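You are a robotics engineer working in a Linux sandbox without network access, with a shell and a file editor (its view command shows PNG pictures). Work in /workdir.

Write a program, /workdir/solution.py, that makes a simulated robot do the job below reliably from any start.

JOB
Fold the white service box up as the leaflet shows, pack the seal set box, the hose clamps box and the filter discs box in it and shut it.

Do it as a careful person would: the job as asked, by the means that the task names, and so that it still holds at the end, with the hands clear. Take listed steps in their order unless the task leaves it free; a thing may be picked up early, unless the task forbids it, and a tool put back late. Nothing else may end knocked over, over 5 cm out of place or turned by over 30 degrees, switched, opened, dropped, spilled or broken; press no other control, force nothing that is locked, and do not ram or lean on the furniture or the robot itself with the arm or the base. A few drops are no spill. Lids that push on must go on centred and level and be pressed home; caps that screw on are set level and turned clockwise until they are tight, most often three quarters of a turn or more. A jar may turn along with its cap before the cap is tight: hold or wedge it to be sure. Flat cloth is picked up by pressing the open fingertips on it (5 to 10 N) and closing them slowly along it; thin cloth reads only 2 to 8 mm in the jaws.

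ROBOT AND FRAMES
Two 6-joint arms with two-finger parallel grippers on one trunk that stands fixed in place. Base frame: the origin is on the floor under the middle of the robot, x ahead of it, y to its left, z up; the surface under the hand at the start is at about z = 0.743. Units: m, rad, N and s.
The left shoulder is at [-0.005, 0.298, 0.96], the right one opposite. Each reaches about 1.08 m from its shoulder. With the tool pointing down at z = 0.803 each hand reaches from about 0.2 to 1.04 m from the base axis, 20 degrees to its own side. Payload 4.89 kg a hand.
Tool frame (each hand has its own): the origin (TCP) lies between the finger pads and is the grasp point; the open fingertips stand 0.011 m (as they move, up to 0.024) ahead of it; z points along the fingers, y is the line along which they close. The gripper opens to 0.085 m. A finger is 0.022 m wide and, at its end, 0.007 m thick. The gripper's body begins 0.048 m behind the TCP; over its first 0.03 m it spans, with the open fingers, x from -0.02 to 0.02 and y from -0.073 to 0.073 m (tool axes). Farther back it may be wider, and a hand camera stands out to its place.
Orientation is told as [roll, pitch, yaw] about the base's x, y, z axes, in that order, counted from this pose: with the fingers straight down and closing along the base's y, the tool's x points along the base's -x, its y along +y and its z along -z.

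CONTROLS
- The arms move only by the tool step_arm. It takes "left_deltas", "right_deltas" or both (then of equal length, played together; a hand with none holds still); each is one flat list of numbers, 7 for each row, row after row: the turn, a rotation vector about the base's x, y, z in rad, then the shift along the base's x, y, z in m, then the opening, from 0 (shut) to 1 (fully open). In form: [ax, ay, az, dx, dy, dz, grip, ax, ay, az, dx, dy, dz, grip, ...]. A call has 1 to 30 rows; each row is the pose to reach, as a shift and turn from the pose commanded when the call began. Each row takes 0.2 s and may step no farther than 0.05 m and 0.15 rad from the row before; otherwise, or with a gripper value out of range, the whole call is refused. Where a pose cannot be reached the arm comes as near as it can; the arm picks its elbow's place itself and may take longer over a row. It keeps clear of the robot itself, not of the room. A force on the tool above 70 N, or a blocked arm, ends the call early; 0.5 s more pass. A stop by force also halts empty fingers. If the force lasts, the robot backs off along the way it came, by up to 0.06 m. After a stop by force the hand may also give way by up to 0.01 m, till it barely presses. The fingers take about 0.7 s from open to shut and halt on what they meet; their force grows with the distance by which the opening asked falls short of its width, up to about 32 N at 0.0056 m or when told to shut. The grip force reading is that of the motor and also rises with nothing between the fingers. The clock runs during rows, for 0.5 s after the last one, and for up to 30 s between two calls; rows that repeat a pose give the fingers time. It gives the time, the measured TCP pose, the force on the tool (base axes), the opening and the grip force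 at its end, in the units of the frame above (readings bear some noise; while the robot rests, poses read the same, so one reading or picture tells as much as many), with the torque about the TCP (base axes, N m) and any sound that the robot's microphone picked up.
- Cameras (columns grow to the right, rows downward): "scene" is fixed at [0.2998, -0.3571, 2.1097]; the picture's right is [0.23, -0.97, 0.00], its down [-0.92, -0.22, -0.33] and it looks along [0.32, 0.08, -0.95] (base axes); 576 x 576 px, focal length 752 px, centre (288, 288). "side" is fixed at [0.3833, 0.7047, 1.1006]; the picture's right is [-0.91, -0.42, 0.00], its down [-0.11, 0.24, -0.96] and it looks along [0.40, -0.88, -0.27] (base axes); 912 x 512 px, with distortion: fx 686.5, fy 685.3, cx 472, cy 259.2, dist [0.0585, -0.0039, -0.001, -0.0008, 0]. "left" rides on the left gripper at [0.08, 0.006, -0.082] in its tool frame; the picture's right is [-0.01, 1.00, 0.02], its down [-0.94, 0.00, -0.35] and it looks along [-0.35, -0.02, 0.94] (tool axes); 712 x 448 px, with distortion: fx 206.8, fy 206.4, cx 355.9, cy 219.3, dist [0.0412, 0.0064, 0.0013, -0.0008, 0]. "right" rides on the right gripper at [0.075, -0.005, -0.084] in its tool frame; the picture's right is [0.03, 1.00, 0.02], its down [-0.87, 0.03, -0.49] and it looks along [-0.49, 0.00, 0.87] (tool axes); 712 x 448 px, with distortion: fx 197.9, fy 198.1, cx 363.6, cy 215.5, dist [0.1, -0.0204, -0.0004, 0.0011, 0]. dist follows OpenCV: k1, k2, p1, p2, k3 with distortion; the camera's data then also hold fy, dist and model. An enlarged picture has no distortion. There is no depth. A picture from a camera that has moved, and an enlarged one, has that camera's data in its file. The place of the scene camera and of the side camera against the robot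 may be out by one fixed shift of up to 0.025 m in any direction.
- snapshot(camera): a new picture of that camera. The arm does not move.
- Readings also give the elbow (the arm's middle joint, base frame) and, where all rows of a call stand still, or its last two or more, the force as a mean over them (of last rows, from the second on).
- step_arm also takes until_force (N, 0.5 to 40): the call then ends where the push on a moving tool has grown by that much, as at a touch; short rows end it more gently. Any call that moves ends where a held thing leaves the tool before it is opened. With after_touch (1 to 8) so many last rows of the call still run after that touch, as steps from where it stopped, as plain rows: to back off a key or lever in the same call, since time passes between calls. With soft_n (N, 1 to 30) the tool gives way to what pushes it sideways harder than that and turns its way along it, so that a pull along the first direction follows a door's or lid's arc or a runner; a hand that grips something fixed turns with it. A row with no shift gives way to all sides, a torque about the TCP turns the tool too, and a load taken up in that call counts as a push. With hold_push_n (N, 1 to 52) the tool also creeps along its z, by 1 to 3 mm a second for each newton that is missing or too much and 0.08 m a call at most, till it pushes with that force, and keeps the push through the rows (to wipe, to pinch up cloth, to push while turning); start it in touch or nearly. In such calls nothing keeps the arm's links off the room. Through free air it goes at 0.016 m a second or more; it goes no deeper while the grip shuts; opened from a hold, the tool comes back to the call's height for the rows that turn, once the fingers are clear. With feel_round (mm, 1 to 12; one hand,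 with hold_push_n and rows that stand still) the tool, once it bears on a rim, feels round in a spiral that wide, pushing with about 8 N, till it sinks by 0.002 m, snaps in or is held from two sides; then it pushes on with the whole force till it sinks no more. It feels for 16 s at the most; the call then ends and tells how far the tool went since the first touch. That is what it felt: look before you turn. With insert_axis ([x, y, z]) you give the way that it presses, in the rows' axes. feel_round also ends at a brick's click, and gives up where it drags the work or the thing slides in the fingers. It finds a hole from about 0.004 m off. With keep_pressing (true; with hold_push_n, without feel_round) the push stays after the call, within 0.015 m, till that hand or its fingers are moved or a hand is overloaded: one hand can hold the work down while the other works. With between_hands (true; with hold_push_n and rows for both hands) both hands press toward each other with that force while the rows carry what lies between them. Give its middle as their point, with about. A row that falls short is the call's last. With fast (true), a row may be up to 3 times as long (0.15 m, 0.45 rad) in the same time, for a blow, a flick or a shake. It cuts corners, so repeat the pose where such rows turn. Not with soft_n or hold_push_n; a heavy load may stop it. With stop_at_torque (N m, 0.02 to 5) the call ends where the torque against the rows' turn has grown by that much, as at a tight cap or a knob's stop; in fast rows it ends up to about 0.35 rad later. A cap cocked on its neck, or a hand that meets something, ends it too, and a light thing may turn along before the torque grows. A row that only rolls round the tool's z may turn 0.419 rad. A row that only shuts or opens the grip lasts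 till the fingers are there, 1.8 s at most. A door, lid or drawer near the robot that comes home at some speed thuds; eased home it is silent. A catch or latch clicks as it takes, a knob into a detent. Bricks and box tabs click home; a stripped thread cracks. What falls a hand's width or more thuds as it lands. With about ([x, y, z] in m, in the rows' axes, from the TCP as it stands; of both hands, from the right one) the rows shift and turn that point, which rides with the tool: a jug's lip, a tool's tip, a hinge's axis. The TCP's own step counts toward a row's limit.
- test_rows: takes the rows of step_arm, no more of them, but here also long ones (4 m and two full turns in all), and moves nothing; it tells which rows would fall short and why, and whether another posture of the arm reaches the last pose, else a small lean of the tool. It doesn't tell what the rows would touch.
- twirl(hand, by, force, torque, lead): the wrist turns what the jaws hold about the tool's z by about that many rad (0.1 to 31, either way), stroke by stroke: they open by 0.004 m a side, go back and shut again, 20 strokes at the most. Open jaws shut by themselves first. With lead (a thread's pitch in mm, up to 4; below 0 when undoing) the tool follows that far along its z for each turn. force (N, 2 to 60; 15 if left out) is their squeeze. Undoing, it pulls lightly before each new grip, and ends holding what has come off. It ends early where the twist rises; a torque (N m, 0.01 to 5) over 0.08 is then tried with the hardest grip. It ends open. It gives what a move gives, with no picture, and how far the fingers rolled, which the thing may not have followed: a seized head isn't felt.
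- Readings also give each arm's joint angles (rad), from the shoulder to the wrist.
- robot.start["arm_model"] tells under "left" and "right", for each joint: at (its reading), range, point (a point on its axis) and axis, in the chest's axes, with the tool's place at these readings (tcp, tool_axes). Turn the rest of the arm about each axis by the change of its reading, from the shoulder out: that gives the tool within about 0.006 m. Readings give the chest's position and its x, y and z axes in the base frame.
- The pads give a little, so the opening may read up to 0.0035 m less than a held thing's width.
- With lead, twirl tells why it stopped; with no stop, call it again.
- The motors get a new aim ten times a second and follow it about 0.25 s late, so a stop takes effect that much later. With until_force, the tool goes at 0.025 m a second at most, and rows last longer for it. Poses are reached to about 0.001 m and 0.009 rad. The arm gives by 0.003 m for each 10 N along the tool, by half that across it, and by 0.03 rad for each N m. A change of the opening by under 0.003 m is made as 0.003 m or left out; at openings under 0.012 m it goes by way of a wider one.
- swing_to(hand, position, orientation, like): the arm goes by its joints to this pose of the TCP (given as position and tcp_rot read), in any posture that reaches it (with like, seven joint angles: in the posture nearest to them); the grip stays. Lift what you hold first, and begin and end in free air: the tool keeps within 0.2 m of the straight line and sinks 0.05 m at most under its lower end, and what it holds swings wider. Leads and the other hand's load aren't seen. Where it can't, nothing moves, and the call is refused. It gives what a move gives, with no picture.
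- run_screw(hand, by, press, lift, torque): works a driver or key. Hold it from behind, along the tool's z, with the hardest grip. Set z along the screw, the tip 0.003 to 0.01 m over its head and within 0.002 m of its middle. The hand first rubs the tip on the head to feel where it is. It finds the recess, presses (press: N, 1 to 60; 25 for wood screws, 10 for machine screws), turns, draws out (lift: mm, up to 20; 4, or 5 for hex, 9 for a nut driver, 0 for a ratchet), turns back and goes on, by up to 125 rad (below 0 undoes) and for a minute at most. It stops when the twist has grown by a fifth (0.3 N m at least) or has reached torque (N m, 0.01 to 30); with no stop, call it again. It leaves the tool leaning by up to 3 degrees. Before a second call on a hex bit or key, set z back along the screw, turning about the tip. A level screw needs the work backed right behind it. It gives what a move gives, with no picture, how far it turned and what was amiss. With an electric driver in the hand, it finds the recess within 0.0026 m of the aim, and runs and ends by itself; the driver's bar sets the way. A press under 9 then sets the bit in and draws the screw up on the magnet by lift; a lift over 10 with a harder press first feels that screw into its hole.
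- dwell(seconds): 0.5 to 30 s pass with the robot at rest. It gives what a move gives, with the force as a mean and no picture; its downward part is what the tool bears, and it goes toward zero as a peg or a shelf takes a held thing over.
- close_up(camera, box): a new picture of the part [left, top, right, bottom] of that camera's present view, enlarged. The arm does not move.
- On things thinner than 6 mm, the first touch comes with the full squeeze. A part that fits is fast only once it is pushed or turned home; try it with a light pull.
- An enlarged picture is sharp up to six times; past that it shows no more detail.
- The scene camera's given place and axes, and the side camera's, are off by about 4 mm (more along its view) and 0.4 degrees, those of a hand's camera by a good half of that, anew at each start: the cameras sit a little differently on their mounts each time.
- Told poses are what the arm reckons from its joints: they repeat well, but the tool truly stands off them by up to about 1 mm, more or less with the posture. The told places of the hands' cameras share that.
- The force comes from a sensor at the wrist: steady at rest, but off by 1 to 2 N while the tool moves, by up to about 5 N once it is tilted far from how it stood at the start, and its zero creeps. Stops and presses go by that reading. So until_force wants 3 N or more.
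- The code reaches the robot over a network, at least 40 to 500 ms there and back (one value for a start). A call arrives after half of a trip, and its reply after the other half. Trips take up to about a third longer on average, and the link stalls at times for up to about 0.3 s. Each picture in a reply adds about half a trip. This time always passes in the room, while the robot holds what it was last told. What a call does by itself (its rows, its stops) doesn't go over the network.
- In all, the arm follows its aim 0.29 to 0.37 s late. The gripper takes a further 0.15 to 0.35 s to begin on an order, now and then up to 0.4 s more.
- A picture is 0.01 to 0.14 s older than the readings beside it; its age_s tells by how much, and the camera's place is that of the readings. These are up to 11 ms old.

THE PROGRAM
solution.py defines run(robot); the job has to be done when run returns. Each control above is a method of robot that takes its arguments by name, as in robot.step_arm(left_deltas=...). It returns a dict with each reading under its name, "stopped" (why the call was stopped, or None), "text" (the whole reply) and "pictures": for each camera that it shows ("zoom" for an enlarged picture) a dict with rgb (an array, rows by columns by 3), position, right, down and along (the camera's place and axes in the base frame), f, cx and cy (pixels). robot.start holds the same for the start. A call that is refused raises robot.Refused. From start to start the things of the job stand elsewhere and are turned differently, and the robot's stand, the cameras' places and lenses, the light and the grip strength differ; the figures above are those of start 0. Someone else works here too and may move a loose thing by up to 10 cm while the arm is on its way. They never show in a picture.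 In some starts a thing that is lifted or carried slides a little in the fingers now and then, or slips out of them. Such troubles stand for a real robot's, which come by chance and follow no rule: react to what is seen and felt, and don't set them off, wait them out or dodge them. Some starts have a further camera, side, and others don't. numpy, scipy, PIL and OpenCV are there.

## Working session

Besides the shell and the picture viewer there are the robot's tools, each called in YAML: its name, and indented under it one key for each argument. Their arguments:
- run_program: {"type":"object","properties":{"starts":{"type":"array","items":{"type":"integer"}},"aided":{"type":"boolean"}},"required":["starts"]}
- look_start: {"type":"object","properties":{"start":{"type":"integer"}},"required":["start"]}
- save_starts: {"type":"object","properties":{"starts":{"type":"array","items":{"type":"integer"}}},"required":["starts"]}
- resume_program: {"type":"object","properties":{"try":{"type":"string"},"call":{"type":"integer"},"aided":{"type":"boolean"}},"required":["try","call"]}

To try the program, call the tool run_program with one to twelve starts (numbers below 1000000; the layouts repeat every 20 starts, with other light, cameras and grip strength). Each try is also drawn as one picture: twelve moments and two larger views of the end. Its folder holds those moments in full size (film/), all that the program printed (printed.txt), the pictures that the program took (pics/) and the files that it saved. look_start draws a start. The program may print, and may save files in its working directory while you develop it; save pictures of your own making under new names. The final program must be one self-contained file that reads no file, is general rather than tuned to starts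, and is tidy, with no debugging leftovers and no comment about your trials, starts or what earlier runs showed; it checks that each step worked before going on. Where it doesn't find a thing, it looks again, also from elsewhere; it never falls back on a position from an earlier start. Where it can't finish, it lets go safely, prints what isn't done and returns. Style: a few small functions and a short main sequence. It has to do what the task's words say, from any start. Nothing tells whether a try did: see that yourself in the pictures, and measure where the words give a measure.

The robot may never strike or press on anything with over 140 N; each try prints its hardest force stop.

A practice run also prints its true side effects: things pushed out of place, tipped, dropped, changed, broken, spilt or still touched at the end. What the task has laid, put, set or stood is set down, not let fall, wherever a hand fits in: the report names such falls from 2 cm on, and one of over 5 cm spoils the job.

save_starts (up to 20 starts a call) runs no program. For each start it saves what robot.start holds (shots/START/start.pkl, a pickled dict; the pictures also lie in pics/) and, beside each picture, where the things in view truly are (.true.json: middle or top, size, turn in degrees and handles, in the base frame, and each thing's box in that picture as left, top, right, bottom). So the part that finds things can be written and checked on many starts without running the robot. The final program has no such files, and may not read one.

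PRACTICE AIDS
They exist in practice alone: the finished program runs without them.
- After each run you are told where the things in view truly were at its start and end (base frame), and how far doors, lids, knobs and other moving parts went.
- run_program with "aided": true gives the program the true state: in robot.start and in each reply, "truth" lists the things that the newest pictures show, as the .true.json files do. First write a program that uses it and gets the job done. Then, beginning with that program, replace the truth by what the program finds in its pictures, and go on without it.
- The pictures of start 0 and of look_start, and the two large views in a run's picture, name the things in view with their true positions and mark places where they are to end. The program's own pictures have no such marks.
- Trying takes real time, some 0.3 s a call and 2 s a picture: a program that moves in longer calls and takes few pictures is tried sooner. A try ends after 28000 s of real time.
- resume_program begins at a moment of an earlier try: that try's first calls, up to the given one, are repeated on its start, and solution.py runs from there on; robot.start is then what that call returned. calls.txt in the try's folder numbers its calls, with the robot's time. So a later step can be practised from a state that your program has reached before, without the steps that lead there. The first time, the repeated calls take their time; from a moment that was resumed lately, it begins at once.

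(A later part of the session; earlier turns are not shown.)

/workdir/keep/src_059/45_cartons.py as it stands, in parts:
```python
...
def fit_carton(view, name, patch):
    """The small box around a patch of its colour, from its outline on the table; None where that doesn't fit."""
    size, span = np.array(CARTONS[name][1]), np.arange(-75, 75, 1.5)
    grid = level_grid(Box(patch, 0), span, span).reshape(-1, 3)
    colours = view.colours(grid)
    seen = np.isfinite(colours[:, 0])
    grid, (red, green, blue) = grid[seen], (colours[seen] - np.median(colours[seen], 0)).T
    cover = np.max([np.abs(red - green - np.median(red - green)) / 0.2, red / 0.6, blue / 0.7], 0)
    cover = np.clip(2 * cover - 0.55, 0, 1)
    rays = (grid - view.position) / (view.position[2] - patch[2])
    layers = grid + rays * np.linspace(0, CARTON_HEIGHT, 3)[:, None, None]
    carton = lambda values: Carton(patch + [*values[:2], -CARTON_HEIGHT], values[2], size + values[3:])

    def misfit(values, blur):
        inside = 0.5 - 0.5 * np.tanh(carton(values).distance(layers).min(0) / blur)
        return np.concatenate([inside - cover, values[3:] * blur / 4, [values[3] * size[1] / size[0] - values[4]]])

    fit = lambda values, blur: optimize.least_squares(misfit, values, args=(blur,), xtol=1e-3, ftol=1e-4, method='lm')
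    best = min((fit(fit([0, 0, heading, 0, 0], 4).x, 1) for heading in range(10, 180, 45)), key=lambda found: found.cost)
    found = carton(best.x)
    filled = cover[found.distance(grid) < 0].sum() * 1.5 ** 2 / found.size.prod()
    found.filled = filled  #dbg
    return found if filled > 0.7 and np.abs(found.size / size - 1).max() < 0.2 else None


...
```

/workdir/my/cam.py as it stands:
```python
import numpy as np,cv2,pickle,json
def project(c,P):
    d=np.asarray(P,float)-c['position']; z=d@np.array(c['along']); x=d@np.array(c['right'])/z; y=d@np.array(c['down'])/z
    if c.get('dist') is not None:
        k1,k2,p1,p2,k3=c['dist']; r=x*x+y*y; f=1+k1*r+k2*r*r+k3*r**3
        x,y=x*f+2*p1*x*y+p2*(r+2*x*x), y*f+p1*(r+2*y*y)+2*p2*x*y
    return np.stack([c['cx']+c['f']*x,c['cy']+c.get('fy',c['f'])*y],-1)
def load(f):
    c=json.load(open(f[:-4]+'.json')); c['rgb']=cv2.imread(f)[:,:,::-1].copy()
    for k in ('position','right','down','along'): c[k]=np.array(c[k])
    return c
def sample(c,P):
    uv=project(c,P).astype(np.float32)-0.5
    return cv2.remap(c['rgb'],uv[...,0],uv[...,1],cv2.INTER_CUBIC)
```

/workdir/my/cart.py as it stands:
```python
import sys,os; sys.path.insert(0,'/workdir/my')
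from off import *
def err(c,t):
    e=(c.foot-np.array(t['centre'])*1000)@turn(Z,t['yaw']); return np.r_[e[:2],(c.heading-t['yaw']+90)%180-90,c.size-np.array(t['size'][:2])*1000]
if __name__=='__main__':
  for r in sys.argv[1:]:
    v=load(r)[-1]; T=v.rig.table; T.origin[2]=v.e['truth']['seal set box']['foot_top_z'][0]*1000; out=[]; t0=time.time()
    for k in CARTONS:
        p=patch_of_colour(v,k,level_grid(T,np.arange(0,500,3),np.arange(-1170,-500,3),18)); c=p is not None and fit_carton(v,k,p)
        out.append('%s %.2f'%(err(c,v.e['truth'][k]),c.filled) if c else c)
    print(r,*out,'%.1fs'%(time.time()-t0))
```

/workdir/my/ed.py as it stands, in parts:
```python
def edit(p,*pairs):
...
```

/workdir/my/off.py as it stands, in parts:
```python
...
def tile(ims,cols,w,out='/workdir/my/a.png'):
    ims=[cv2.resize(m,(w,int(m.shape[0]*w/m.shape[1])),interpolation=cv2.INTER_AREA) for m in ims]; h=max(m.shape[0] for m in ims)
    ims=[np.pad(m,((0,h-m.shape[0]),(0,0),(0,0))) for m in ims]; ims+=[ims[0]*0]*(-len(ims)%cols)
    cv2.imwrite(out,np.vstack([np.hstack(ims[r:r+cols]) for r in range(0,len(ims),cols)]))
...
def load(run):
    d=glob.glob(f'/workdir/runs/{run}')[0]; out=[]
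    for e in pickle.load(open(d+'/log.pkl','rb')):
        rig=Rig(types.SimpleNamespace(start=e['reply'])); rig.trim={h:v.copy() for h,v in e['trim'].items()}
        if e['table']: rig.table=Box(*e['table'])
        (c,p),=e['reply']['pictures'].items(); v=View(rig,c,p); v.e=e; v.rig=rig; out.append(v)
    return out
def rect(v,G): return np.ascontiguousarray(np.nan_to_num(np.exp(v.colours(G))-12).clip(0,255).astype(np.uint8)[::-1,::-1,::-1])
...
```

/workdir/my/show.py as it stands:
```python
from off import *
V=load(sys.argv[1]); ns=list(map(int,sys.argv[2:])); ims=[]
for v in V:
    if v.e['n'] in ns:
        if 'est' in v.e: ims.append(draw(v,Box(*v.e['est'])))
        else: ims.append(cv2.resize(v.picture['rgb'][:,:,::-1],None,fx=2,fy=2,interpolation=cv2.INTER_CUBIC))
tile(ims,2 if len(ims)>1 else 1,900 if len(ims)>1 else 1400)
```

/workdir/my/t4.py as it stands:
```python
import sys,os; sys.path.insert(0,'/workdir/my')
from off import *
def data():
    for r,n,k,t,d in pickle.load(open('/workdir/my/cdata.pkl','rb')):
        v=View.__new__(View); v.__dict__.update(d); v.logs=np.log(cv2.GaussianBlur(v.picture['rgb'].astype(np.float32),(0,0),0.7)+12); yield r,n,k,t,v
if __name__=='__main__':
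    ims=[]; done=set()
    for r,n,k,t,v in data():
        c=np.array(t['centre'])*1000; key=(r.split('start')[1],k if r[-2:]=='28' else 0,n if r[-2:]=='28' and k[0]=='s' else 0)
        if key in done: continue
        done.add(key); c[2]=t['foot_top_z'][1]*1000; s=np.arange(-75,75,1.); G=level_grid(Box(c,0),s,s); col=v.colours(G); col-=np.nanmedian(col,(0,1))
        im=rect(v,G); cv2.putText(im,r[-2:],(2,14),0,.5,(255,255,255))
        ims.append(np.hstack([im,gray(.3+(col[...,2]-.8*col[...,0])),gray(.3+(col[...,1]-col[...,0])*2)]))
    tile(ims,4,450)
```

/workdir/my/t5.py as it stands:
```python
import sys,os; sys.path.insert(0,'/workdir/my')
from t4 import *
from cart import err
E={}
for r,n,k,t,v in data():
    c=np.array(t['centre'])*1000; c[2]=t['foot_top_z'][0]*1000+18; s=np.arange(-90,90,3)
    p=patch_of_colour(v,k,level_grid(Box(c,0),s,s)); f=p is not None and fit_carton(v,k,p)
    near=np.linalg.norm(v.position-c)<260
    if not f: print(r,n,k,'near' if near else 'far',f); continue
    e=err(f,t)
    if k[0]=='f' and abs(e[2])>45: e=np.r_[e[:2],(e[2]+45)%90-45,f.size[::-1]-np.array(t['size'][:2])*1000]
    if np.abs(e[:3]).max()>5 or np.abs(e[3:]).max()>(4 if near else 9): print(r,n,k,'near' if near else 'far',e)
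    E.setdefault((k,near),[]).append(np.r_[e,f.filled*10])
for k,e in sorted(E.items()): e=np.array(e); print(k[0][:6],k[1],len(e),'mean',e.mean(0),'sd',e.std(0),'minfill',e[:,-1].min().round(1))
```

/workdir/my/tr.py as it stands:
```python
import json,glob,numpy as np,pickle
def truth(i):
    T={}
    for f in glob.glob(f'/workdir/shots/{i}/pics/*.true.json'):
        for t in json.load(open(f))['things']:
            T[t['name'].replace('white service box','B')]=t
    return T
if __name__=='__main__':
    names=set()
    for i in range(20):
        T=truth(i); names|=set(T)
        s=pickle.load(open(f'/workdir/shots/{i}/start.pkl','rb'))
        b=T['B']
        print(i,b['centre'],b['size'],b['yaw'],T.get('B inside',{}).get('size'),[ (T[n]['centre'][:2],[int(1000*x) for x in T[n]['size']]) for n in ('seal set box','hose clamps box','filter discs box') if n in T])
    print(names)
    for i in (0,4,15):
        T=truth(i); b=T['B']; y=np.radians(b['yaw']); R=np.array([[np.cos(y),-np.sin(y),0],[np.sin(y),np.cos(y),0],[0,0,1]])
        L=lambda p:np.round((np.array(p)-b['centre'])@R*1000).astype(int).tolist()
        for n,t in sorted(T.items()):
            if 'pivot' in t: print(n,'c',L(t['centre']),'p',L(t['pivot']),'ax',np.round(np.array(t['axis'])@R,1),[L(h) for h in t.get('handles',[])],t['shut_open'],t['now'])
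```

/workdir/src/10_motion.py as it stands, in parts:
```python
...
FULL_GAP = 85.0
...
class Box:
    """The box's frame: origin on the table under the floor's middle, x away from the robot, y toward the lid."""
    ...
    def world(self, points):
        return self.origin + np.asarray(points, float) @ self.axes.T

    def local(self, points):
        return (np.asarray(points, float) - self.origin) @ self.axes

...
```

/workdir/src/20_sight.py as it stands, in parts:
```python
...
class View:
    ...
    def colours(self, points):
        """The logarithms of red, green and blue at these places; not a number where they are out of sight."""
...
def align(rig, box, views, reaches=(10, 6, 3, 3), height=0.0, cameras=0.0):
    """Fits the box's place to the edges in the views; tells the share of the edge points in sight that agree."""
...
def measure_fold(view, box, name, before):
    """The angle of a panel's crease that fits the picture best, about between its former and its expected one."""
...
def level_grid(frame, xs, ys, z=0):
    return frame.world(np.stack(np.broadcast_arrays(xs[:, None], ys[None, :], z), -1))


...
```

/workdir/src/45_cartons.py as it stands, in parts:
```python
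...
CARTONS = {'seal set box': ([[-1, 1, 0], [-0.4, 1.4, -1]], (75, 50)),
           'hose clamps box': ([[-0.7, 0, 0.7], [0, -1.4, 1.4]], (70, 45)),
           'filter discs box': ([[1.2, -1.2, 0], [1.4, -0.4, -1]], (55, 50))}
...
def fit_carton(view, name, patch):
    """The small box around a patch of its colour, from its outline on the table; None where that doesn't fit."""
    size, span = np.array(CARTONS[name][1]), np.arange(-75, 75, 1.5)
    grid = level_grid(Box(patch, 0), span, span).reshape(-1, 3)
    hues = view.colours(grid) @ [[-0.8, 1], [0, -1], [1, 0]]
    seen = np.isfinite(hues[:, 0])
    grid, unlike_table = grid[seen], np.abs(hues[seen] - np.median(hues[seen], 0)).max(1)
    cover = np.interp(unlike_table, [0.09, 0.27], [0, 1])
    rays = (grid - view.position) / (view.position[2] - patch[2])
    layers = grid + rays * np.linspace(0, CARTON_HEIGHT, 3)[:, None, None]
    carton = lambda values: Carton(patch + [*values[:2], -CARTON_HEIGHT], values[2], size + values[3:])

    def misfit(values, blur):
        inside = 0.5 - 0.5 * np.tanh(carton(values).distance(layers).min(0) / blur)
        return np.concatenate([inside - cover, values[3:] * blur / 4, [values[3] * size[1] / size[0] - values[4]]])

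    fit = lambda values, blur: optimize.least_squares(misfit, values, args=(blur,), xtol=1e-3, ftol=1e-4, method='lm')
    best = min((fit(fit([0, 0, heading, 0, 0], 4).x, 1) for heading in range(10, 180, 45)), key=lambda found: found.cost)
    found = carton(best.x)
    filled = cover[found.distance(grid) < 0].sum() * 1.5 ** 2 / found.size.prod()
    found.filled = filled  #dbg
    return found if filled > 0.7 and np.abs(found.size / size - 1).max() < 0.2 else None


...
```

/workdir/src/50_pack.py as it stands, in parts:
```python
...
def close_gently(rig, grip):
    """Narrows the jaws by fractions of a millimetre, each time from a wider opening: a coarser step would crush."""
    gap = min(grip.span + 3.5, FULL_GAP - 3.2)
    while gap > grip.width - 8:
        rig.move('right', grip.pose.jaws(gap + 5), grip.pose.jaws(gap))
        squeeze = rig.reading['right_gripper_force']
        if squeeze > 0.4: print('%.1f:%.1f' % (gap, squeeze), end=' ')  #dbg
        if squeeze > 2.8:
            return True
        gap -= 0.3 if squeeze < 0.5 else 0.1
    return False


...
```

```bash
cd /workdir && export OMP_NUM_THREADS=1; cat > /tmp/e.py <<'EOF'
import sys; sys.path.insert(0,'/workdir/my'); from ed import edit
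edit('45_cartons.py',(("    hues = view.colours(grid)","    rays ="),"""    colours = view.colours(grid)
    seen = np.isfinite(colours[:, 0])
    grid, hues = grid[seen], colours[seen] @ np.transpose([*CARTONS[name][0], [-0.8, 0, 1]])
    hues -= np.median(hues, 0)
    cover = np.interp(hues[:, :2].min(1).clip(0) * 0.7 + hues[:, 2].clip(0), [0.08, 0.32], [0, 1])
"""))
EOF
python3 /tmp/e.py; python3 my/t5.py > /tmp/new.txt & sleep 8;  cat > /tmp/e.py <<'EOF'
import sys; sys.path.insert(0,'/workdir/my'); from ed import edit
edit('45_cartons.py',(("    cover = np.interp(hues","    rays ="),"""    cover = np.max([np.interp(hue / np.percentile(hue[np.linalg.norm(grid - patch, axis=1) < 40], 92), [0.25, 0.65], [0, 1])
                    for hue in (hues[:, :2].min(1), hues[:, 2])], 0)
"""))
EOF
python3 /tmp/e.py; python3 my/t5.py > /tmp/new2.txt; wait; cat /tmp/new.txt; echo; cat /tmp/new2.txt
```

```text
049_start21 29 filter discs box far None
049_start23 45 filter discs box far None
049_start28 30 filter discs box far None
049_start29 29 filter discs box far None
051_start30 297 filter discs box near None
051_start31 259 hose clamps box near None
051_start31 281 filter discs box near None
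056_start20 335 filter discs box near None
056_start24 268 seal set box near [-1.7 -0.2  0.3 -4.3 -0.8]
056_start31 337 filter discs box near None
059_start24 262 seal set box near [-1.4  0.6 -0.5 -4.2 -0.8]
059_start31 305 filter discs box near None
059_start32 315 filter discs box near None
059_start32 351 filter discs box far None
060_start21 18 filter discs box far None
060_start21 218 filter discs box far None
060_start21 296 filter discs box far None
060_start21 373 filter discs box far None
060_start28 18 filter discs box far None
060_start28 277 filter discs box near None
060_start28 326 hose clamps box far [ 4.2 -0.8 -4.  11.2  1. ]
060_start28 326 filter discs box far None
060_start28 338 filter discs box far None
060_start28 340 filter discs box far None
060_start28 363 filter discs box far None
060_start28 412 filter discs box far None
060_start33 18 filter discs box far None
060_start33 237 filter discs box far None
060_start33 243 hose clamps box far None
060_start33 243 filter discs box near None
060_start33 411 filter discs box near None
060_start33 441 filter discs box far None
060_start33 443 filter discs box near None
060_start34 18 filter discs box far None
filter False 32 mean [ 0.3  0.2 -0.1 -0.3 -1.4  8. ] sd [0.7 1.5 1.4 1.1 1.7 0.5] minfill 7.1
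filter True 25 mean [-0.1  0.3  0.4  0.  -1.   8.5] sd [0.7 0.7 0.6 0.8 1.4 0.5] minfill 7.4
hose c False 41 mean [ 0.1 -0.5 -0.5  4.1  3.2  9.8] sd [1.3 1.2 0.9 2.1 1.7 0.2] minfill 8.9
hose c True 30 mean [ 0.2 -0.  -0.2  1.6  1.8  9.8] sd [0.8 0.6 0.4 1.  1.2 0.2] minfill 9.2
seal s False 45 mean [-0.3 -0.  -0.1  0.3  0.   9.8] sd [0.9 1.2 0.5 1.7 1.7 0.4] minfill 7.4
seal s True 29 mean [-0.1 -0.1  0.  -0.7 -0.1  9.9] sd [0.7 0.6 0.4 1.5 1.4 0.1] minfill 9.7

049_start21 29 hose clamps box far [ 5.2  0.9  1.7 -9.1 -3.5]
049_start27 29 hose clamps box far [  3.8  -2.7  -0.1 -10.9  -6.5]
051_start30 247 hose clamps box near [ 3.9  0.2  0.5 -8.8 -3.4]
051_start30 261 hose clamps box near None
051_start31 248 seal set box near [ 0.5 -0.6  0.6 -1.2 -4. ]
051_start31 248 hose clamps box near [ 1.3  0.1 -1.  -4.5 -1.3]
051_start31 259 seal set box near [ 1.1 -0.2  0.5 -1.1 -4.1]
051_start31 259 hose clamps box near None
056_start20 266 hose clamps box near [ 3.6 -0.4 -0.  -6.6 -2.3]
056_start20 335 hose clamps box near [ 2.3 -1.2  0.7 -4.5 -1.5]
056_start20 335 filter discs box near None
056_start24 237 hose clamps box near [ 2.9 -1.9 -1.3 -6.  -4.6]
056_start31 296 seal set box near [ 0.8  0.3 -0.3 -1.  -4.1]
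056_start31 296 hose clamps box near [ 1.2  0.2 -0.8 -4.6 -1.3]
056_start35 18 hose clamps box far [ 7.1 -0.1 -1.3 -9.5 -3.9]
056_start35 220 hose clamps box near [  7.    0.2  -4.2 -10.2  -5.1]
056_start35 288 hose clamps box near [  6.   -0.1   0.2 -10.2  -2.2]
056_start35 316 hose clamps box near [ 4.2  0.8  0.2 -9.7 -1.6]
059_start24 227 hose clamps box near [ 3.1 -1.6 -1.3 -6.1 -4.6]
059_start31 263 hose clamps box near [ 0.9  0.4 -0.6 -4.4 -1.2]
059_start32 315 filter discs box near None
059_start32 351 filter discs box far None
060_start21 18 hose clamps box far [ 5.7  1.3  1.7 -9.1 -3.6]
060_start21 261 hose clamps box near None
060_start21 294 hose clamps box far None
060_start21 296 hose clamps box near None
060_start21 296 filter discs box far None
060_start27 18 hose clamps box far [  2.7  -2.7  -0.9 -10.6  -5.8]
060_start28 326 hose clamps box far None
060_start28 326 filter discs box far None
060_start33 237 filter discs box far None
060_start33 243 hose clamps box far None
060_start39 236 hose clamps box near None
filter False 47 mean [-0.1 -0.1  0.1  1.2 -0.1  8.4] sd [1.  1.4 1.2 1.8 1.7 0.4] minfill 7.3
filter True 33 mean [-0.4  0.1  0.4 -0.1 -1.1  8.6] sd [1.  0.8 0.6 1.3 1.4 0.6] minfill 7.1
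hose c False 39 mean [ 1.7 -0.6 -0.6 -4.  -2.3  8.5] sd [1.8 1.1 1.4 3.  1.5 0.4] minfill 7.6
hose c True 26 mean [ 1.9 -0.1 -0.3 -4.2 -1.6  8.2] sd [1.9 0.7 1.  2.8 1.5 0.3] minfill 7.7
seal s False 45 mean [-0.1 -0.2 -0.2 -0.5 -0.9  9.8] sd [0.9 1.2 0.6 1.3 1.8 0.2] minfill 8.5
seal s True 29 mean [ 0.1 -0.2  0.  -1.  -0.5  9.9] sd [0.5 0.6 0.4 0.9 1.4 0. ] minfill 9.8
```

```bash
cd /workdir && export OMP_NUM_THREADS=1; cat > /tmp/e.py <<'EOF'
import sys; sys.path.insert(0,'/workdir/my'); from ed import edit
edit('45_cartons.py',(("    cover = np.max([np.interp","    rays ="),"""    coloured, white = hues[:, :2].min(1).clip(0), hues[:, 2].clip(0)
    cover = np.interp(coloured / np.percentile(coloured, 97) + white / 0.45, [0.18, 0.65], [0, 1])
"""),("filled > 0.7 and","filled > 0.65 and"))
EOF
python3 /tmp/e.py; python3 my/t5.py
```

```text
051_start31 259 hose clamps box near None
056_start20 335 filter discs box near None
059_start32 315 filter discs box near None
059_start32 351 filter discs box far None
060_start21 296 filter discs box far None
060_start28 326 hose clamps box far [ 3.8 -0.6 -3.4 10.4  0.7]
060_start28 326 filter discs box far None
060_start33 243 hose clamps box far None
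filter False 48 mean [-0.  -0.3  0.9  1.8  0.1  8.4] sd [1.2 1.3 1.3 2.1 1.5 0.7] minfill 6.6
filter True 33 mean [-0.4  0.1  0.4  0.2 -0.8  8.7] sd [1.  0.8 0.7 1.2 1.4 0.6] minfill 7.2
hose c False 41 mean [ 0.1 -0.5 -0.4  4.1  3.2  9.8] sd [1.3 1.2 0.8 2.  1.7 0.2] minfill 8.9
hose c True 30 mean [ 0.2 -0.  -0.2  1.5  1.7  9.8] sd [0.8 0.6 0.4 0.9 1.2 0.2] minfill 9.2
seal s False 45 mean [-0.3  0.1 -0.   1.2  0.6  9.8] sd [0.9 1.2 0.5 1.6 1.7 0.3] minfill 7.8
seal s True 29 mean [0.  0.  0.  0.  0.2 9.9] sd [0.5 0.6 0.4 1.  1.4 0. ] minfill 9.8
```

```bash
cd /workdir && cat > my/t6.py <<'EOF'
import sys,os; sys.path.insert(0,'/workdir/my')
from t4 import *
W={('051_start31',259,'h'),('056_start20',335,'f'),('059_start32',315,'f'),('059_start32',351,'f'),('060_start21',296,'f'),('060_start28',326,'f'),('060_start33',243,'h'),('060_start33',237,'f')}
ims=[]
for r,n,k,t,v in data():
    if (r,n,k[0]) in W:
        c=np.array(t['centre'])*1000; c[2]=t['foot_top_z'][1]*1000; s=np.arange(-75,75,1.); ims.append(rect(v,level_grid(Box(c,0),s,s)))
tile(ims,8,150)
EOF
python3 my/t6.py; for d in runs/059_start{24,31,32} runs/060_*; do echo $d; grep -E '^[0-9.]+:[0-9.]+ ' $d/printed.txt | cut -c1-150; done
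```

```text
runs/059_start24
51.5:0.5 51.4:0.5 50.7:1.5 50.6:2.2 50.5:0.5 50.4:1.9 50.3:2.9    grip 51.6 50.3 0.0512 2.9
50.6:1.5 50.5:2.3 50.4:2.4 50.3:2.6 50.2:2.7 50.1:2.6 50.0:3.0    grip 51.6 50.0 0.0512 3.0
42.0:0.7 41.3:1.5 40.9:2.2 40.8:2.6 40.7:2.4 40.6:2.9    grip 42.4 40.6 0.0415 2.9
41.7:0.5 41.0:1.9 40.9:2.8 40.8:2.7 40.7:2.2 40.6:2.5 40.5:2.9    grip 42.4 40.5 0.0415 2.9
57.9:2.0 57.8:1.9 57.7:2.7 57.6:2.4 57.5:3.0    grip 60.1 57.5 0.0588 3.0
59.2:0.8 58.5:1.7 58.1:1.9 58.0:2.9    grip 59.6 58.0 0.0592 2.9
runs/059_start31
48.9:2.6 48.8:1.4 48.7:4.2    grip 51.1 48.7 0.0491 4.2
48.9:0.5 48.8:3.0    grip 50.8 48.8 0.0491 3.0
45.2:2.4 45.1:1.5 45.0:1.8 44.9:0.9 44.8:1.8 44.7:1.4 44.6:3.2    grip 46.5 44.6 0.0452 3.2
52.9:2.7 52.8:1.0 52.7:0.8 52.6:3.2    grip 55.1 52.6 0.0532 3.2
53.2:1.4 53.1:0.6 52.7:3.8    grip 54.8 52.7 0.0532 3.8
runs/059_start32
52.2:0.8 47.9:0.6 46.6:2.1 46.2:3.4    grip 49.3 46.2 0.0468 3.4
46.7:2.3 46.6:1.8 46.5:1.6 46.4:3.5    grip 48.3 46.4 0.0468 3.5
47.2:2.0 47.1:1.5 47.0:1.7 46.9:1.7 46.8:1.4 46.7:1.7 46.6:1.2 46.5:5.1    grip 47.9 46.5 0.0472 5.1
46.6:4.0    grip 47.6 46.6 0.0472 4.0
50.5:1.8 50.4:0.8 50.3:0.8 49.9:3.3    grip 51.8 49.9 0.0504 3.3
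51.1:0.5 50.7:1.1 50.0:2.7 49.9:1.5 49.8:5.1    grip 51.8 49.8 0.0504 5.1
runs/060_start21
47.8:1.0 47.7:0.8 47.3:2.4 47.2:0.7 47.1:3.8    grip 48.8 47.1 0.0479 3.8
65.7:1.2 65.6:0.8 64.9:2.4 64.8:1.2 64.7:3.6    grip 66.4 64.7 0.0657 3.6
42.2:0.8 41.8:2.5 41.7:0.8 41.6:0.8 41.5:2.9    grip 42.9 41.5 0.0422 2.9
49.7:1.9 49.6:0.6 49.5:0.6 49.1:2.6 49.0:1.5 48.9:1.1 48.8:3.0    grip 51.0 48.8 0.0498 3.0
49.0:2.2 48.9:1.3 48.8:1.0 48.7:4.2    grip 50.9 48.7 0.0498 4.2
runs/060_start27
runs/060_start28
50.8:1.6 50.7:2.0 50.6:2.2 50.5:2.3 50.4:2.6 50.3:2.0 50.2:1.9 50.1:2.4 50.0:2.0 49.9:2.4    ! 263 stopped in row 2 (right hand): the held thing left 
49.8:2.5 49.7:2.3 49.6:2.9    grip 52.4 49.6 0.0516 2.9
runs/060_start33
73.5:1.6 73.1:2.1 73.0:1.7 72.9:0.8 72.8:1.7 72.7:2.4 72.6:2.6 72.5:3.2    grip 74.5 72.5 0.0734 3.2
48.4:2.2 48.3:2.4 48.2:2.1 48.1:2.5 48.0:3.4    grip 50.3 48.0 0.0493 3.4
44.2:1.3 44.1:0.5 44.0:0.6 43.6:2.3 43.5:2.9    grip 44.9 43.5 0.0443 2.9
43.9:1.6 43.8:1.3 43.7:3.0    grip 44.6 43.7 0.0443 3.0
51.6:1.2 51.2:2.3 51.1:2.8 51.0:3.2    grip 52.0 51.0 0.0518 3.2
51.6:1.9 51.2:2.4 51.1:2.4 51.0:2.7 50.9:2.4 50.8:3.1    grip 52.3 50.8 0.0518 3.1
runs/060_start34
73.9:1.9 73.8:1.2 73.7:2.4 73.6:1.0 73.5:2.1 73.4:0.7 73.3:2.3 73.2:2.8 73.1:3.2    grip 76.1 73.1 0.0742 3.2
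49.6:0.6 49.5:0.7 49.1:2.1 49.0:0.8 48.9:2.0 48.8:3.1    grip 50.9 48.8 0.0495 3.1
45.3:1.8 45.2:0.5 45.1:2.3 45.0:2.9    grip 46.9 45.0 0.0459 2.9
55.7:1.3 55.6:0.8 55.2:2.2 55.1:1.3 55.0:2.7 54.9:2.8 54.8:1.1 54.7:2.5 54.6:3.1    grip 56.4 54.6 0.0554 3.1
runs/060_start39
52.4:1.0 52.3:0.7 51.9:1.6 51.8:2.0 51.7:1.2 51.6:2.2 51.5:2.4 51.4:1.7 51.3:2.1 51.2:2.4 51.1:2.2 51.0:2.7 50.9:3.7    grip 52.8 50.9 0.0528 3.7
52.4:0.8 52.0:0.7 51.9:1.3 51.8:2.1 51.7:1.5 51.6:2.2 51.5:2.0 51.4:2.4 51.3:2.8    ! 309 stopped in row 2 (right hand): the held thing left the tool;
51.2:1.8 51.1:2.5 51.0:2.6 50.9:3.1    grip 53.4 50.9 0.0528 3.1
46.7:2.1 46.6:1.7 46.5:2.5 46.4:2.4 46.3:2.1 46.2:2.5 46.1:1.7 46.0:2.0 45.9:1.6 45.8:3.4    grip 47.7 45.8 0.0473 3.4
47.8:0.6 46.8:1.6 46.4:1.8 46.3:1.5 46.2:2.4 46.1:2.1 46.0:2.5 45.9:3.7    grip 47.6 45.9 0.0473 3.7
```

View /workdir/my/a.png

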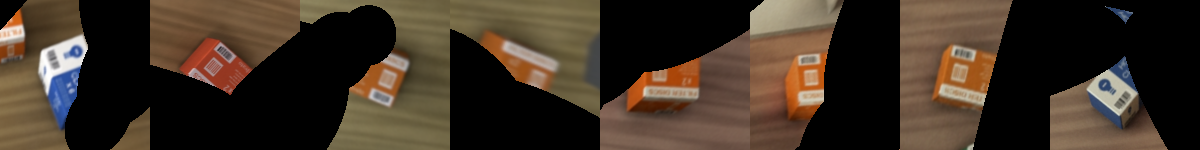

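```bash
cd /workdir && for r in 056_start31 057_start31 058_start31; do echo == $r; grep -v '^ *$' runs/$r/printed.txt | grep -v 'heard: click' | grep -E -i 'crack|grip|left the|:[0-9]\.[0-9]|^[0-9 ]' | grep -v push | head -24 | cut -c1-260; done; python3 - <<'EOF'
import pickle,glob
for r in ['059_start24','059_start31','059_start32','060_start21','060_start28','060_start33','060_start34','060_start39']:
    L=pickle.load(open(f'/workdir/runs/{r}/log.pkl','rb')); T=L[-1]['truth']
    print(r,[[round(1000*x,1) for x in T[k]['size']] for k in ('seal set box','hose clamps box','filter discs box')],[e['reply']['right_width'] for e in L[6:12]])
EOF
```

```text
== 056_start31
   ! 252 heard: crack
   grip 51.2 47.8 0.0428 34.9
   ! 253 stopped in row 1 (right hand): the held thing left the tool; the commanded pose is now the measured one
   grip 46.3 42.5 0.0435 5.4
   put True [ 140.  -820.1    6.4] [ 0.8 -0.9  1.2] 5.0
   grip 46.0 43.0 0.0435 3.4
   put True [-24.2   1.9   5.9] [ 0.3 -0.5  1.4] 3.4
   grip 46.7 44.5 0.0456 4.1
   put True [27.9  3.5  6.7] [ 0.5 -1.2  1.9] 3.4
   grip 55.0 52.8 0.0532 3.3
   put True [ 319.7 -780.9    7.8] [ 0.2 -1.   0.7] 2.6
   grip 54.9 52.3 0.0532 4.5
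   put True [ 25.  -25.7   5.9] [ 0.7 -0.4  3.3] 5.0
== 057_start31
49.6 0.0544 0.0496 0.7 | 49.4 0.0532 0.0496 0.6 | 49.2 0.0536 0.0496 0.4 | 49.0 0.0536 0.0496 0.1 | 48.8 0.0536 0.0496 0.0 | 48.6 0.0524 0.0491 3.6 | 48.4 0.0529 0.0491 1.7 | 
48.4 0.052 0.0491 4.3 | 48.4 0.0529 0.0491 2.6 | 48.4 0.052 0.0491 4.8 | 48.4 0.0529 0.0491 3.1 | 48.4 0.0532 0.0491 1.7 | 
48.3 0.052 0.0491 4.7 | 48.3 0.0529 0.0491 1.6 | 48.3 0.052 0.0491 4.3 | 48.3 0.0529 0.0491 2.6 | 
48.2 0.052 0.0491 4.6 | 48.2 0.0529 0.0491 2.3 | 48.2 0.052 0.0491 4.2 | 48.2 0.0529 0.0491 3.0 | 
48.1 0.052 0.0491 4.9 | 48.1 0.0529 0.0491 3.0 | 48.1 0.052 0.0491 4.9 | 48.1 0.0529 0.0491 2.3 | 
48.0 0.052 0.0491 4.4 | 48.0 0.0529 0.0491 2.5 | 48.0 0.052 0.0491 4.5 | 48.0 0.0529 0.0491 2.3 | 
47.9 0.052 0.0491 5.4 | 47.9 0.0517 0.0488 6.5 |    ! 66 heard: crack
   ! 66 stopped in row 1 (right hand): the held thing left the tool; the commanded pose is now the measured one
47.9 0.0524 0.0479 0.0 | 47.9 0.052 0.0479 0.0 | 
47.8 0.052 0.0479 0.0 | 47.8 0.052 0.0479 0.0 | 47.8 0.052 0.0479 0.1 | 47.8 0.052 0.0479 0.0 | 
47.7 0.052 0.0479 0.0 | 47.7 0.052 0.0479 0.2 | 47.7 0.052 0.0479 0.1 | 47.7 0.052 0.0479 0.0 | 
== 058_start31
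49.8: 56.4>50.3 0.0 | 56.4>50.3 0.1 | 60.4>50.3 0.2 | 60.4>50.3 0.1 | 70.4>50.3 0.0 | 
49.6: 56.4>49.6 0.0 | 56.4>49.6 0.1 | 60.4>49.6 0.2 | 60.4>49.6 0.1 | 70.4>49.6 0.0 | 
49.4: 56.4>49.6 0.2 | 56.4>49.6 0.0 | 60.4>49.6 0.1 | 60.4>49.6 0.1 | 70.4>49.6 0.0 | 
49.2: 56.4>49.6 0.0 | 56.4>49.6 0.1 | 60.4>49.6 0.1 | 60.4>49.6 0.1 | 70.4>49.6 0.0 | 
49.0: 56.4>49.6 0.1 | 56.4>49.6 0.1 | 60.4>49.6 0.0 | 60.4>49.6 0.1 | 70.4>49.6 0.0 | 
48.8: 56.4>49.1 3.1 | 55.9>49.1 1.3 | 60.0>49.1 0.9 | 60.4>49.6 0.6 | 70.4>49.6 0.7 | 
48.6: 56.4>49.1 3.2 | 55.9>49.1 2.3 | 60.0>49.1 1.3 | 60.4>49.6 0.6 | 70.4>49.1 3.4 | 
48.4: 55.9>49.1 2.3 | 55.9>49.1 4.3 | 59.7>49.1 1.8 | 60.0>49.1 4.8 | 70.7>49.1 2.6 | 
48.2: 55.9>49.1 4.8 | 56.8>49.1 2.2 | 60.0>49.1 4.6 | 60.9>49.1 2.4 | 70.0>49.1 5.0 | 
48.0:    ! 92 heard: crack
   ! 92 stopped in row 1 (right hand): the held thing left the tool; the commanded pose is now the measured one
56.8>47.9 0.0 | 55.9>47.9 0.2 | 60.0>47.9 0.0 | 60.0>47.9 0.0 | 70.0>47.9 0.0 | 
47.8: 55.9>47.9 0.0 | 55.9>47.9 0.1 | 60.0>47.9 0.0 | 60.0>47.9 0.0 | 70.0>47.9 0.0 | 
47.6: 55.9>47.9 0.1 | 55.9>47.9 0.0 | 60.0>47.9 0.1 | 60.0>47.9 0.0 | 70.0>47.9 0.1 | 
059_start24 [[77.0, 52.0, 18.0], [65.0, 42.0, 19.0], [59.0, 54.0, 17.0]] [0.0852, 0.0852, 0.0852, 0.0852, 0.0848, 0.0852]
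059_start31 [[74.0, 49.0, 19.0], [71.0, 45.0, 19.0], [59.0, 54.0, 18.0]] [0.0852, 0.0852, 0.0852, 0.0852, 0.0852, 0.0852]
059_start32 [[71.0, 47.0, 19.0], [74.0, 47.0, 18.0], [56.0, 51.0, 18.0]] [0.0852, 0.0852, 0.0852, 0.0852, 0.0852, 0.0848]
060_start21 [[72.0, 48.0, 18.0], [66.0, 42.0, 17.0], [55.0, 50.0, 19.0]] [0.0851, 0.0851, 0.0851, 0.0851, 0.0851, 0.0851]
060_start28 [[78.0, 52.0, 18.0], [68.0, 44.0, 17.0], [52.0, 48.0, 18.0]] [0.0852, 0.0852, 0.0852, 0.0852, 0.0852, 0.0847]
060_start33 [[74.0, 49.0, 19.0], [69.0, 44.0, 17.0], [58.0, 52.0, 17.0]] [0.0853, 0.0853, 0.0853, 0.0853, 0.0853, 0.0853]
060_start34 [[75.0, 50.0, 17.0], [72.0, 46.0, 18.0], [56.0, 51.0, 17.0]] [0.0851, 0.0851, 0.0851, 0.0851, 0.0851, 0.0851]
060_start39 [[79.0, 53.0, 19.0], [74.0, 48.0, 19.0], [57.0, 52.0, 17.0]] [0.0852, 0.0852, 0.0852, 0.0847, 0.0847, 0.0847]
```

```bash
cd /workdir && cat > /tmp/e.py <<'EOF'
import sys; sys.path.insert(0,'/workdir/my'); from ed import edit
edit('50_pack.py',("    gap = min(grip.span + 3.5, FULL_GAP - 3.2)\n","    gap, touches = min(grip.span + 3.5, FULL_GAP - 3.2), 0\n"),
("        if squeeze > 2.8:\n            return True\n        gap -= 0.3 if squeeze < 0.5 else 0.1\n",
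"        if squeeze > max(2.8 - 0.06 * touches, 2.15):\n            return True\n        touches += squeeze > 1.2\n        gap -= 0.3 if squeeze < 0.5 else 0.1 if squeeze < 1 and not touches else 0.05\n"),
("'%.1f:%.1f'","'%.2f:%.1f'"))
EOF
python3 /tmp/e.py; grep -v '^ *$' runs/060_start39/printed.txt | grep -E 'look|put|try' | tail -42 | cut -c1-130 | head -30
```

```text
[363] look fit 0.34 moved [ -8.5 -36.3] err [  0.7 -34. ] 1.6 ('seal', [-42.0, 3.0, 12.0], -89)
[367] look fit 0.50 moved [-7.1 -1.6] err [1.4 0.7] 0.2 ('seal', [-41.0, 3.0, 13.0], -89)
[371] look fit 0.38 moved [-6.8 19.9] err [ 1.4 22.1] -2.3 ('seal', [-41.0, 3.0, 13.0], -89)
The try to pack the seal set box broke off: the box was lost from sight.
[376] look fit 0.51 moved [-7.2 -1.7] err [1.3 0.5] 0.2 ('seal', [-41.0, 3.0, 13.0], -89)
[379] look fit 0.50 moved [0.5 0.5] err [1.8 1. ] 0.2 ('seal', [-41.0, 3.0, 13.0], -89)
   put True [ 100.4 -799.8   10. ] [-1.3 -0.9 -0.3] 3.3
[418] look fit 0.49 moved [-0.2 -0.1] err [1.6 0.9] 0.2 ('seal', [-41.0, 3.0, 13.0], -89)
[422] look fit 0.50 moved [-1.2  0.9] err [0.5 2. ] -0.0 ('seal', [-42.0, 3.0, 12.0], -89)
   put True [26.8  2.9  6.6] [-0.3 -1.3 -0.5] 2.5
[463] look fit 0.46 moved [1.1 0.6] err [1.5 0.9] 0.3 ('seal', [-41.0, 3.0, 13.0], -89) ('hose', [28.0, 35.0, 13.0], 0)
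[467] look fit 0.40 moved [ 0.8 22.1] err [ 1.3 22.4] -2.3 ('seal', [-41.0, 3.0, 12.0], -89) ('hose', [28.0, 35.0, 12.0], 0)
[471] look fit 0.43 moved [1.2 1.1] err [1.6 1.4] 0.3 ('seal', [-41.0, 3.0, 13.0], -89) ('hose', [28.0, 35.0, 13.0], 0)
[475] look fit 0.42 moved [-0.5  2. ] err [-0.1  2.3] -0.0 ('seal', [-41.0, 3.0, 12.0], -89) ('hose', [28.0, 35.0, 12.0], 0)
The try to pack the hose clamps box broke off: the box was lost from sight.
[480] look fit 0.49 moved [1.2 0.7] err [1.6 1. ] 0.2 ('seal', [-41.0, 3.0, 13.0], -89) ('hose', [28.0, 35.0, 13.0], 0)
[484] look fit 0.39 moved [ 0.8 22.3] err [ 1.3 22.6] -2.4 ('seal', [-41.0, 3.0, 12.0], -89) ('hose', [28.0, 35.0, 12.0], 0)
[488] look fit 0.40 moved [-0.8  0.6] err [-0.4  0.9] -0.1 ('seal', [-41.0, 3.0, 13.0], -89) ('hose', [28.0, 35.0, 13.0], 0)
[492] look fit 0.37 moved [ 0.6 22.5] err [ 1.1 22.7] -2.3 ('seal', [-41.0, 3.0, 12.0], -89) ('hose', [28.0, 35.0, 12.0], 0)
The try to pack the hose clamps box broke off: the box was lost from sight.
[497] look fit 0.47 moved [1.1 1.2] err [1.6 1.5] 0.2 ('seal', [-41.0, 3.0, 13.0], -89) ('hose', [28.0, 35.0, 13.0], 0)
[501] look fit 0.45 moved [-0.4  1.9] err [0.  2.1] -0.0 ('seal', [-41.0, 3.0, 12.0], -89) ('hose', [28.0, 35.0, 12.0], 0)
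[504] look fit 0.49 moved [ 1.4 -1.3] err [1.5 0.9] 0.3 ('seal', [-41.0, 3.0, 13.0], -89) ('hose', [28.0, 35.0, 13.0], 0)
[508] look fit 0.39 moved [ 1.3 19.9] err [ 1.4 22. ] -2.3 ('seal', [-41.0, 3.0, 13.0], -89) ('hose', [28.0, 35.0, 13.0], 0)
[512] look fit 0.43 moved [ 1.6 -0.7] err [1.6 1.5] 0.3 ('seal', [-41.0, 3.0, 13.0], -89) ('hose', [28.0, 35.0, 13.0], 0)
[516] look fit 0.39 moved [ 1.5 19.1] err [ 1.6 21.2] -2.3 ('seal', [-41.0, 3.0, 13.0], -89) ('hose', [28.0, 35.0, 13.0], 0)
The try to pack the filter discs box broke off: the box was lost from sight.
[521] look fit 0.48 moved [-0.1 -1.9] err [-0.1  0.3] 0.0 ('seal', [-41.0, 3.0, 13.0], -89) ('hose', [28.0, 35.0, 13.0], 0)
[525] look fit 0.37 moved [ 1.3 19.8] err [ 1.4 21.9] -2.4 ('seal', [-41.0, 3.0, 13.0], -89) ('hose', [28.0, 35.0, 13.0], 0)
[529] look fit 0.45 moved [ 1.7 -0.5] err [1.7 1.7] 0.3 ('seal', [-41.0, 3.0, 13.0], -89) ('hose', [28.0, 35.0, 13.0], 0)
```

```bash
cd /workdir/my && python3 show.py 060_start39 463 467 && cp a.png b.png && python3 show.py 060_start28 229 226 && python3 -c "
import cv2,numpy as np; cv2.imwrite('a.png',np.vstack([cv2.imread('b.png'),cv2.imread('a.png')]))"
```

```text
(no output)
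```

View /workdir/my/a.png

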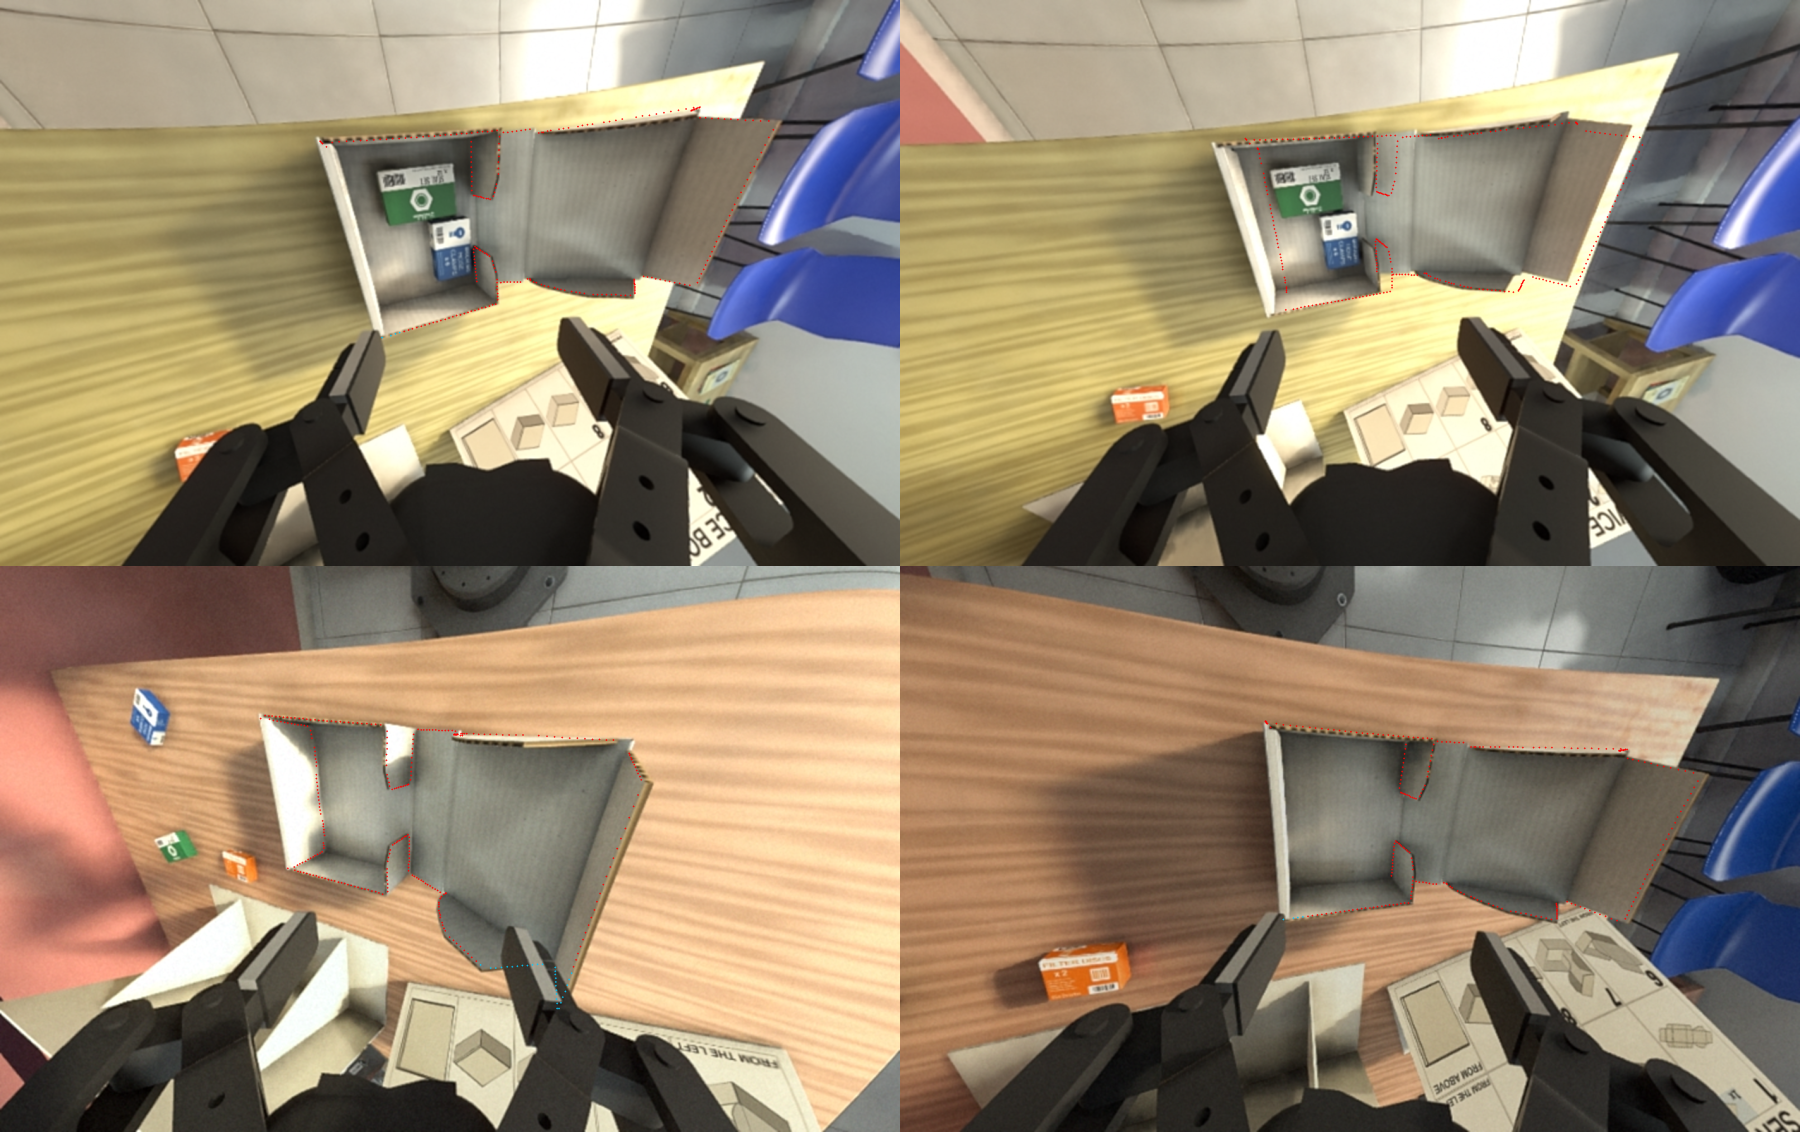

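```bash
cd /workdir && cp -r src keep/src_060b && cat > my/fit.py <<'EOF'
import sys,os; os.environ['OMP_NUM_THREADS']='1'; sys.path.insert(0,'/workdir/my')
from off import *
from multiprocessing import Pool
RUNS=['056_start20','056_start35','059_start24','059_start31','059_start32','060_start21','060_start28','060_start33','060_start34','060_start39','051_start30']+[os.path.basename(r) for r in sorted(glob.glob('/workdir/runs/06[1-9]_*'))]
def expected_of(names,prior,true):
    n=names[-1]
    if names[0][0]=='side' and len(names)==3: return dict(zip(names,(88,-22,-22)))
    if n[0]=='ear': return dict(zip(names,(85+4*n[2],93)))
    if n=='inner': return dict(zip(names,(90,90,90) if true.get('inner',0)>45 or prior.get('top',0)>30 and true.get('front',0)>70 else (51,45,4)))
    if names==['back']: return {'back':0 if prior.get('floor',0)>10 else 27}
    if n[0]=='wing': return {n:95}
    if n=='flap': return {n:62}
    return dict(zip(names,(0,26,5)))
def one(r):
    out=[]; ntray=0
    for v in load(r):
        e=v.e
        if 'true' not in e or 'prior' not in e: continue
        o,h,f,names=e['prior']; t=Box(*e['true'])
        if np.linalg.norm((o-t.origin)[:2])>9: continue
        stage='tray' if 'flap' in f and (f.get('floor',0)<10 or 'floor' in names) else 'tipped' if f.get('floor',0)>10 else 'walls' if f.get('inner',0)==90 or 'inner' in names else 'early'
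        if stage=='tray':
            ntray+=1
            if ntray>8: continue
        g=Box(o,h,{**f,**(expected_of(names,f,t.folds) if names else {})})
        align(v.rig,g,[v],(10,6,4))
        for n in names: g.folds[n]=measure_fold(v,g,n,f.get(n,0))
        fit=align(v.rig,g,[v],(6,3,3)); wrong=0
        for d in ((22,0),(-22,0),(0,22),(0,-22),(0,45),(0,-45)):
            w=Box(g.world([*d,0]),g.heading,g.folds); s=align(v.rig,w,[v],(10,6,4,3))
            if np.linalg.norm(w.origin-g.origin)>10: wrong=max(wrong,s)
        out.append(dict(r=r,n=e['n'],stage=stage,fit=fit,wrong=wrong,err=np.r_[t.local(g.origin)[:2],g.heading-t.heading],folds={n:(g.folds[n],t.folds.get(n,np.nan)) for n in names}))
    return out
if __name__=='__main__':
    R=sum(Pool(2).map(one,RUNS,1),[]); np.set_printoptions(precision=2); pickle.dump(R,open('/tmp/fit.pkl','wb'))
    for s in ('early','walls','tipped','tray'):
        S=[x for x in R if x['stage']==s]; E=np.array([x['err'] for x in S])
        print(s,len(S),'fit',np.percentile([x['fit'] for x in S],[0,5,50]),'wrong',np.percentile([x['wrong'] for x in S],[50,95,100]),'margin %.2f'%min(x['fit']-x['wrong'] for x in S),'rms',np.sqrt((E**2).mean(0)),'max',np.abs(E).max(0))
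    F={}
    for x in R:
        for n,(a,b) in x['folds'].items(): F.setdefault((n if isinstance(n,str) else n[0])+('' if b>15 else '0'),[]).append(a-b)
    print(*['%s %.1f+-%.1f(%.0f)'%(k,np.nanmean(v),np.nanstd(v),np.nanmax(np.abs(v))) for k,v in F.items()],sep=' | ')
EOF
time python3 my/fit.py
```

```text
early 132 fit [0.78 0.82 0.91] wrong [0.4  0.48 0.56] margin 0.29 rms [0.53 0.72 0.09] max [1.17 1.71 0.23]
walls 45 fit [0.57 0.58 0.71] wrong [0.34 0.44 0.49] margin 0.16 rms [0.7  1.12 0.18] max [2.51 5.14 0.75]
tipped 45 fit [0.61 0.67 0.79] wrong [0.39 0.52 0.53] margin 0.13 rms [0.53 1.43 0.14] max [1.89 4.43 0.49]
tray 80 fit [0.29 0.47 0.59] wrong [0.4  0.5  0.51] margin 0.00 rms [1.12 1.84 0.29] max [2.23 5.46 0.6 ]
side 0.8+-0.6(3) | ear0 -1.4+-2.4(9) | ear -0.5+-0.8(2) | front -0.1+-1.0(2) | top 2.6+-7.1(20) | inner0 2.5+-0.2(3) | inner -1.5+-3.7(13) | back -7.8+-23.0(86) | back0 2.5+-1.0(5) | wing -0.6+-3.4(6) | flap 0.6+-0.8(2) | floor0 0.6+-0.5(2) | lid0 3.2+-5.2(19) | lid -70.8+-3.0(74) | wing0 -0.5+-0.0(0)
real	0m55.244s
user	1m39.524s
sys	0m2.808s
```

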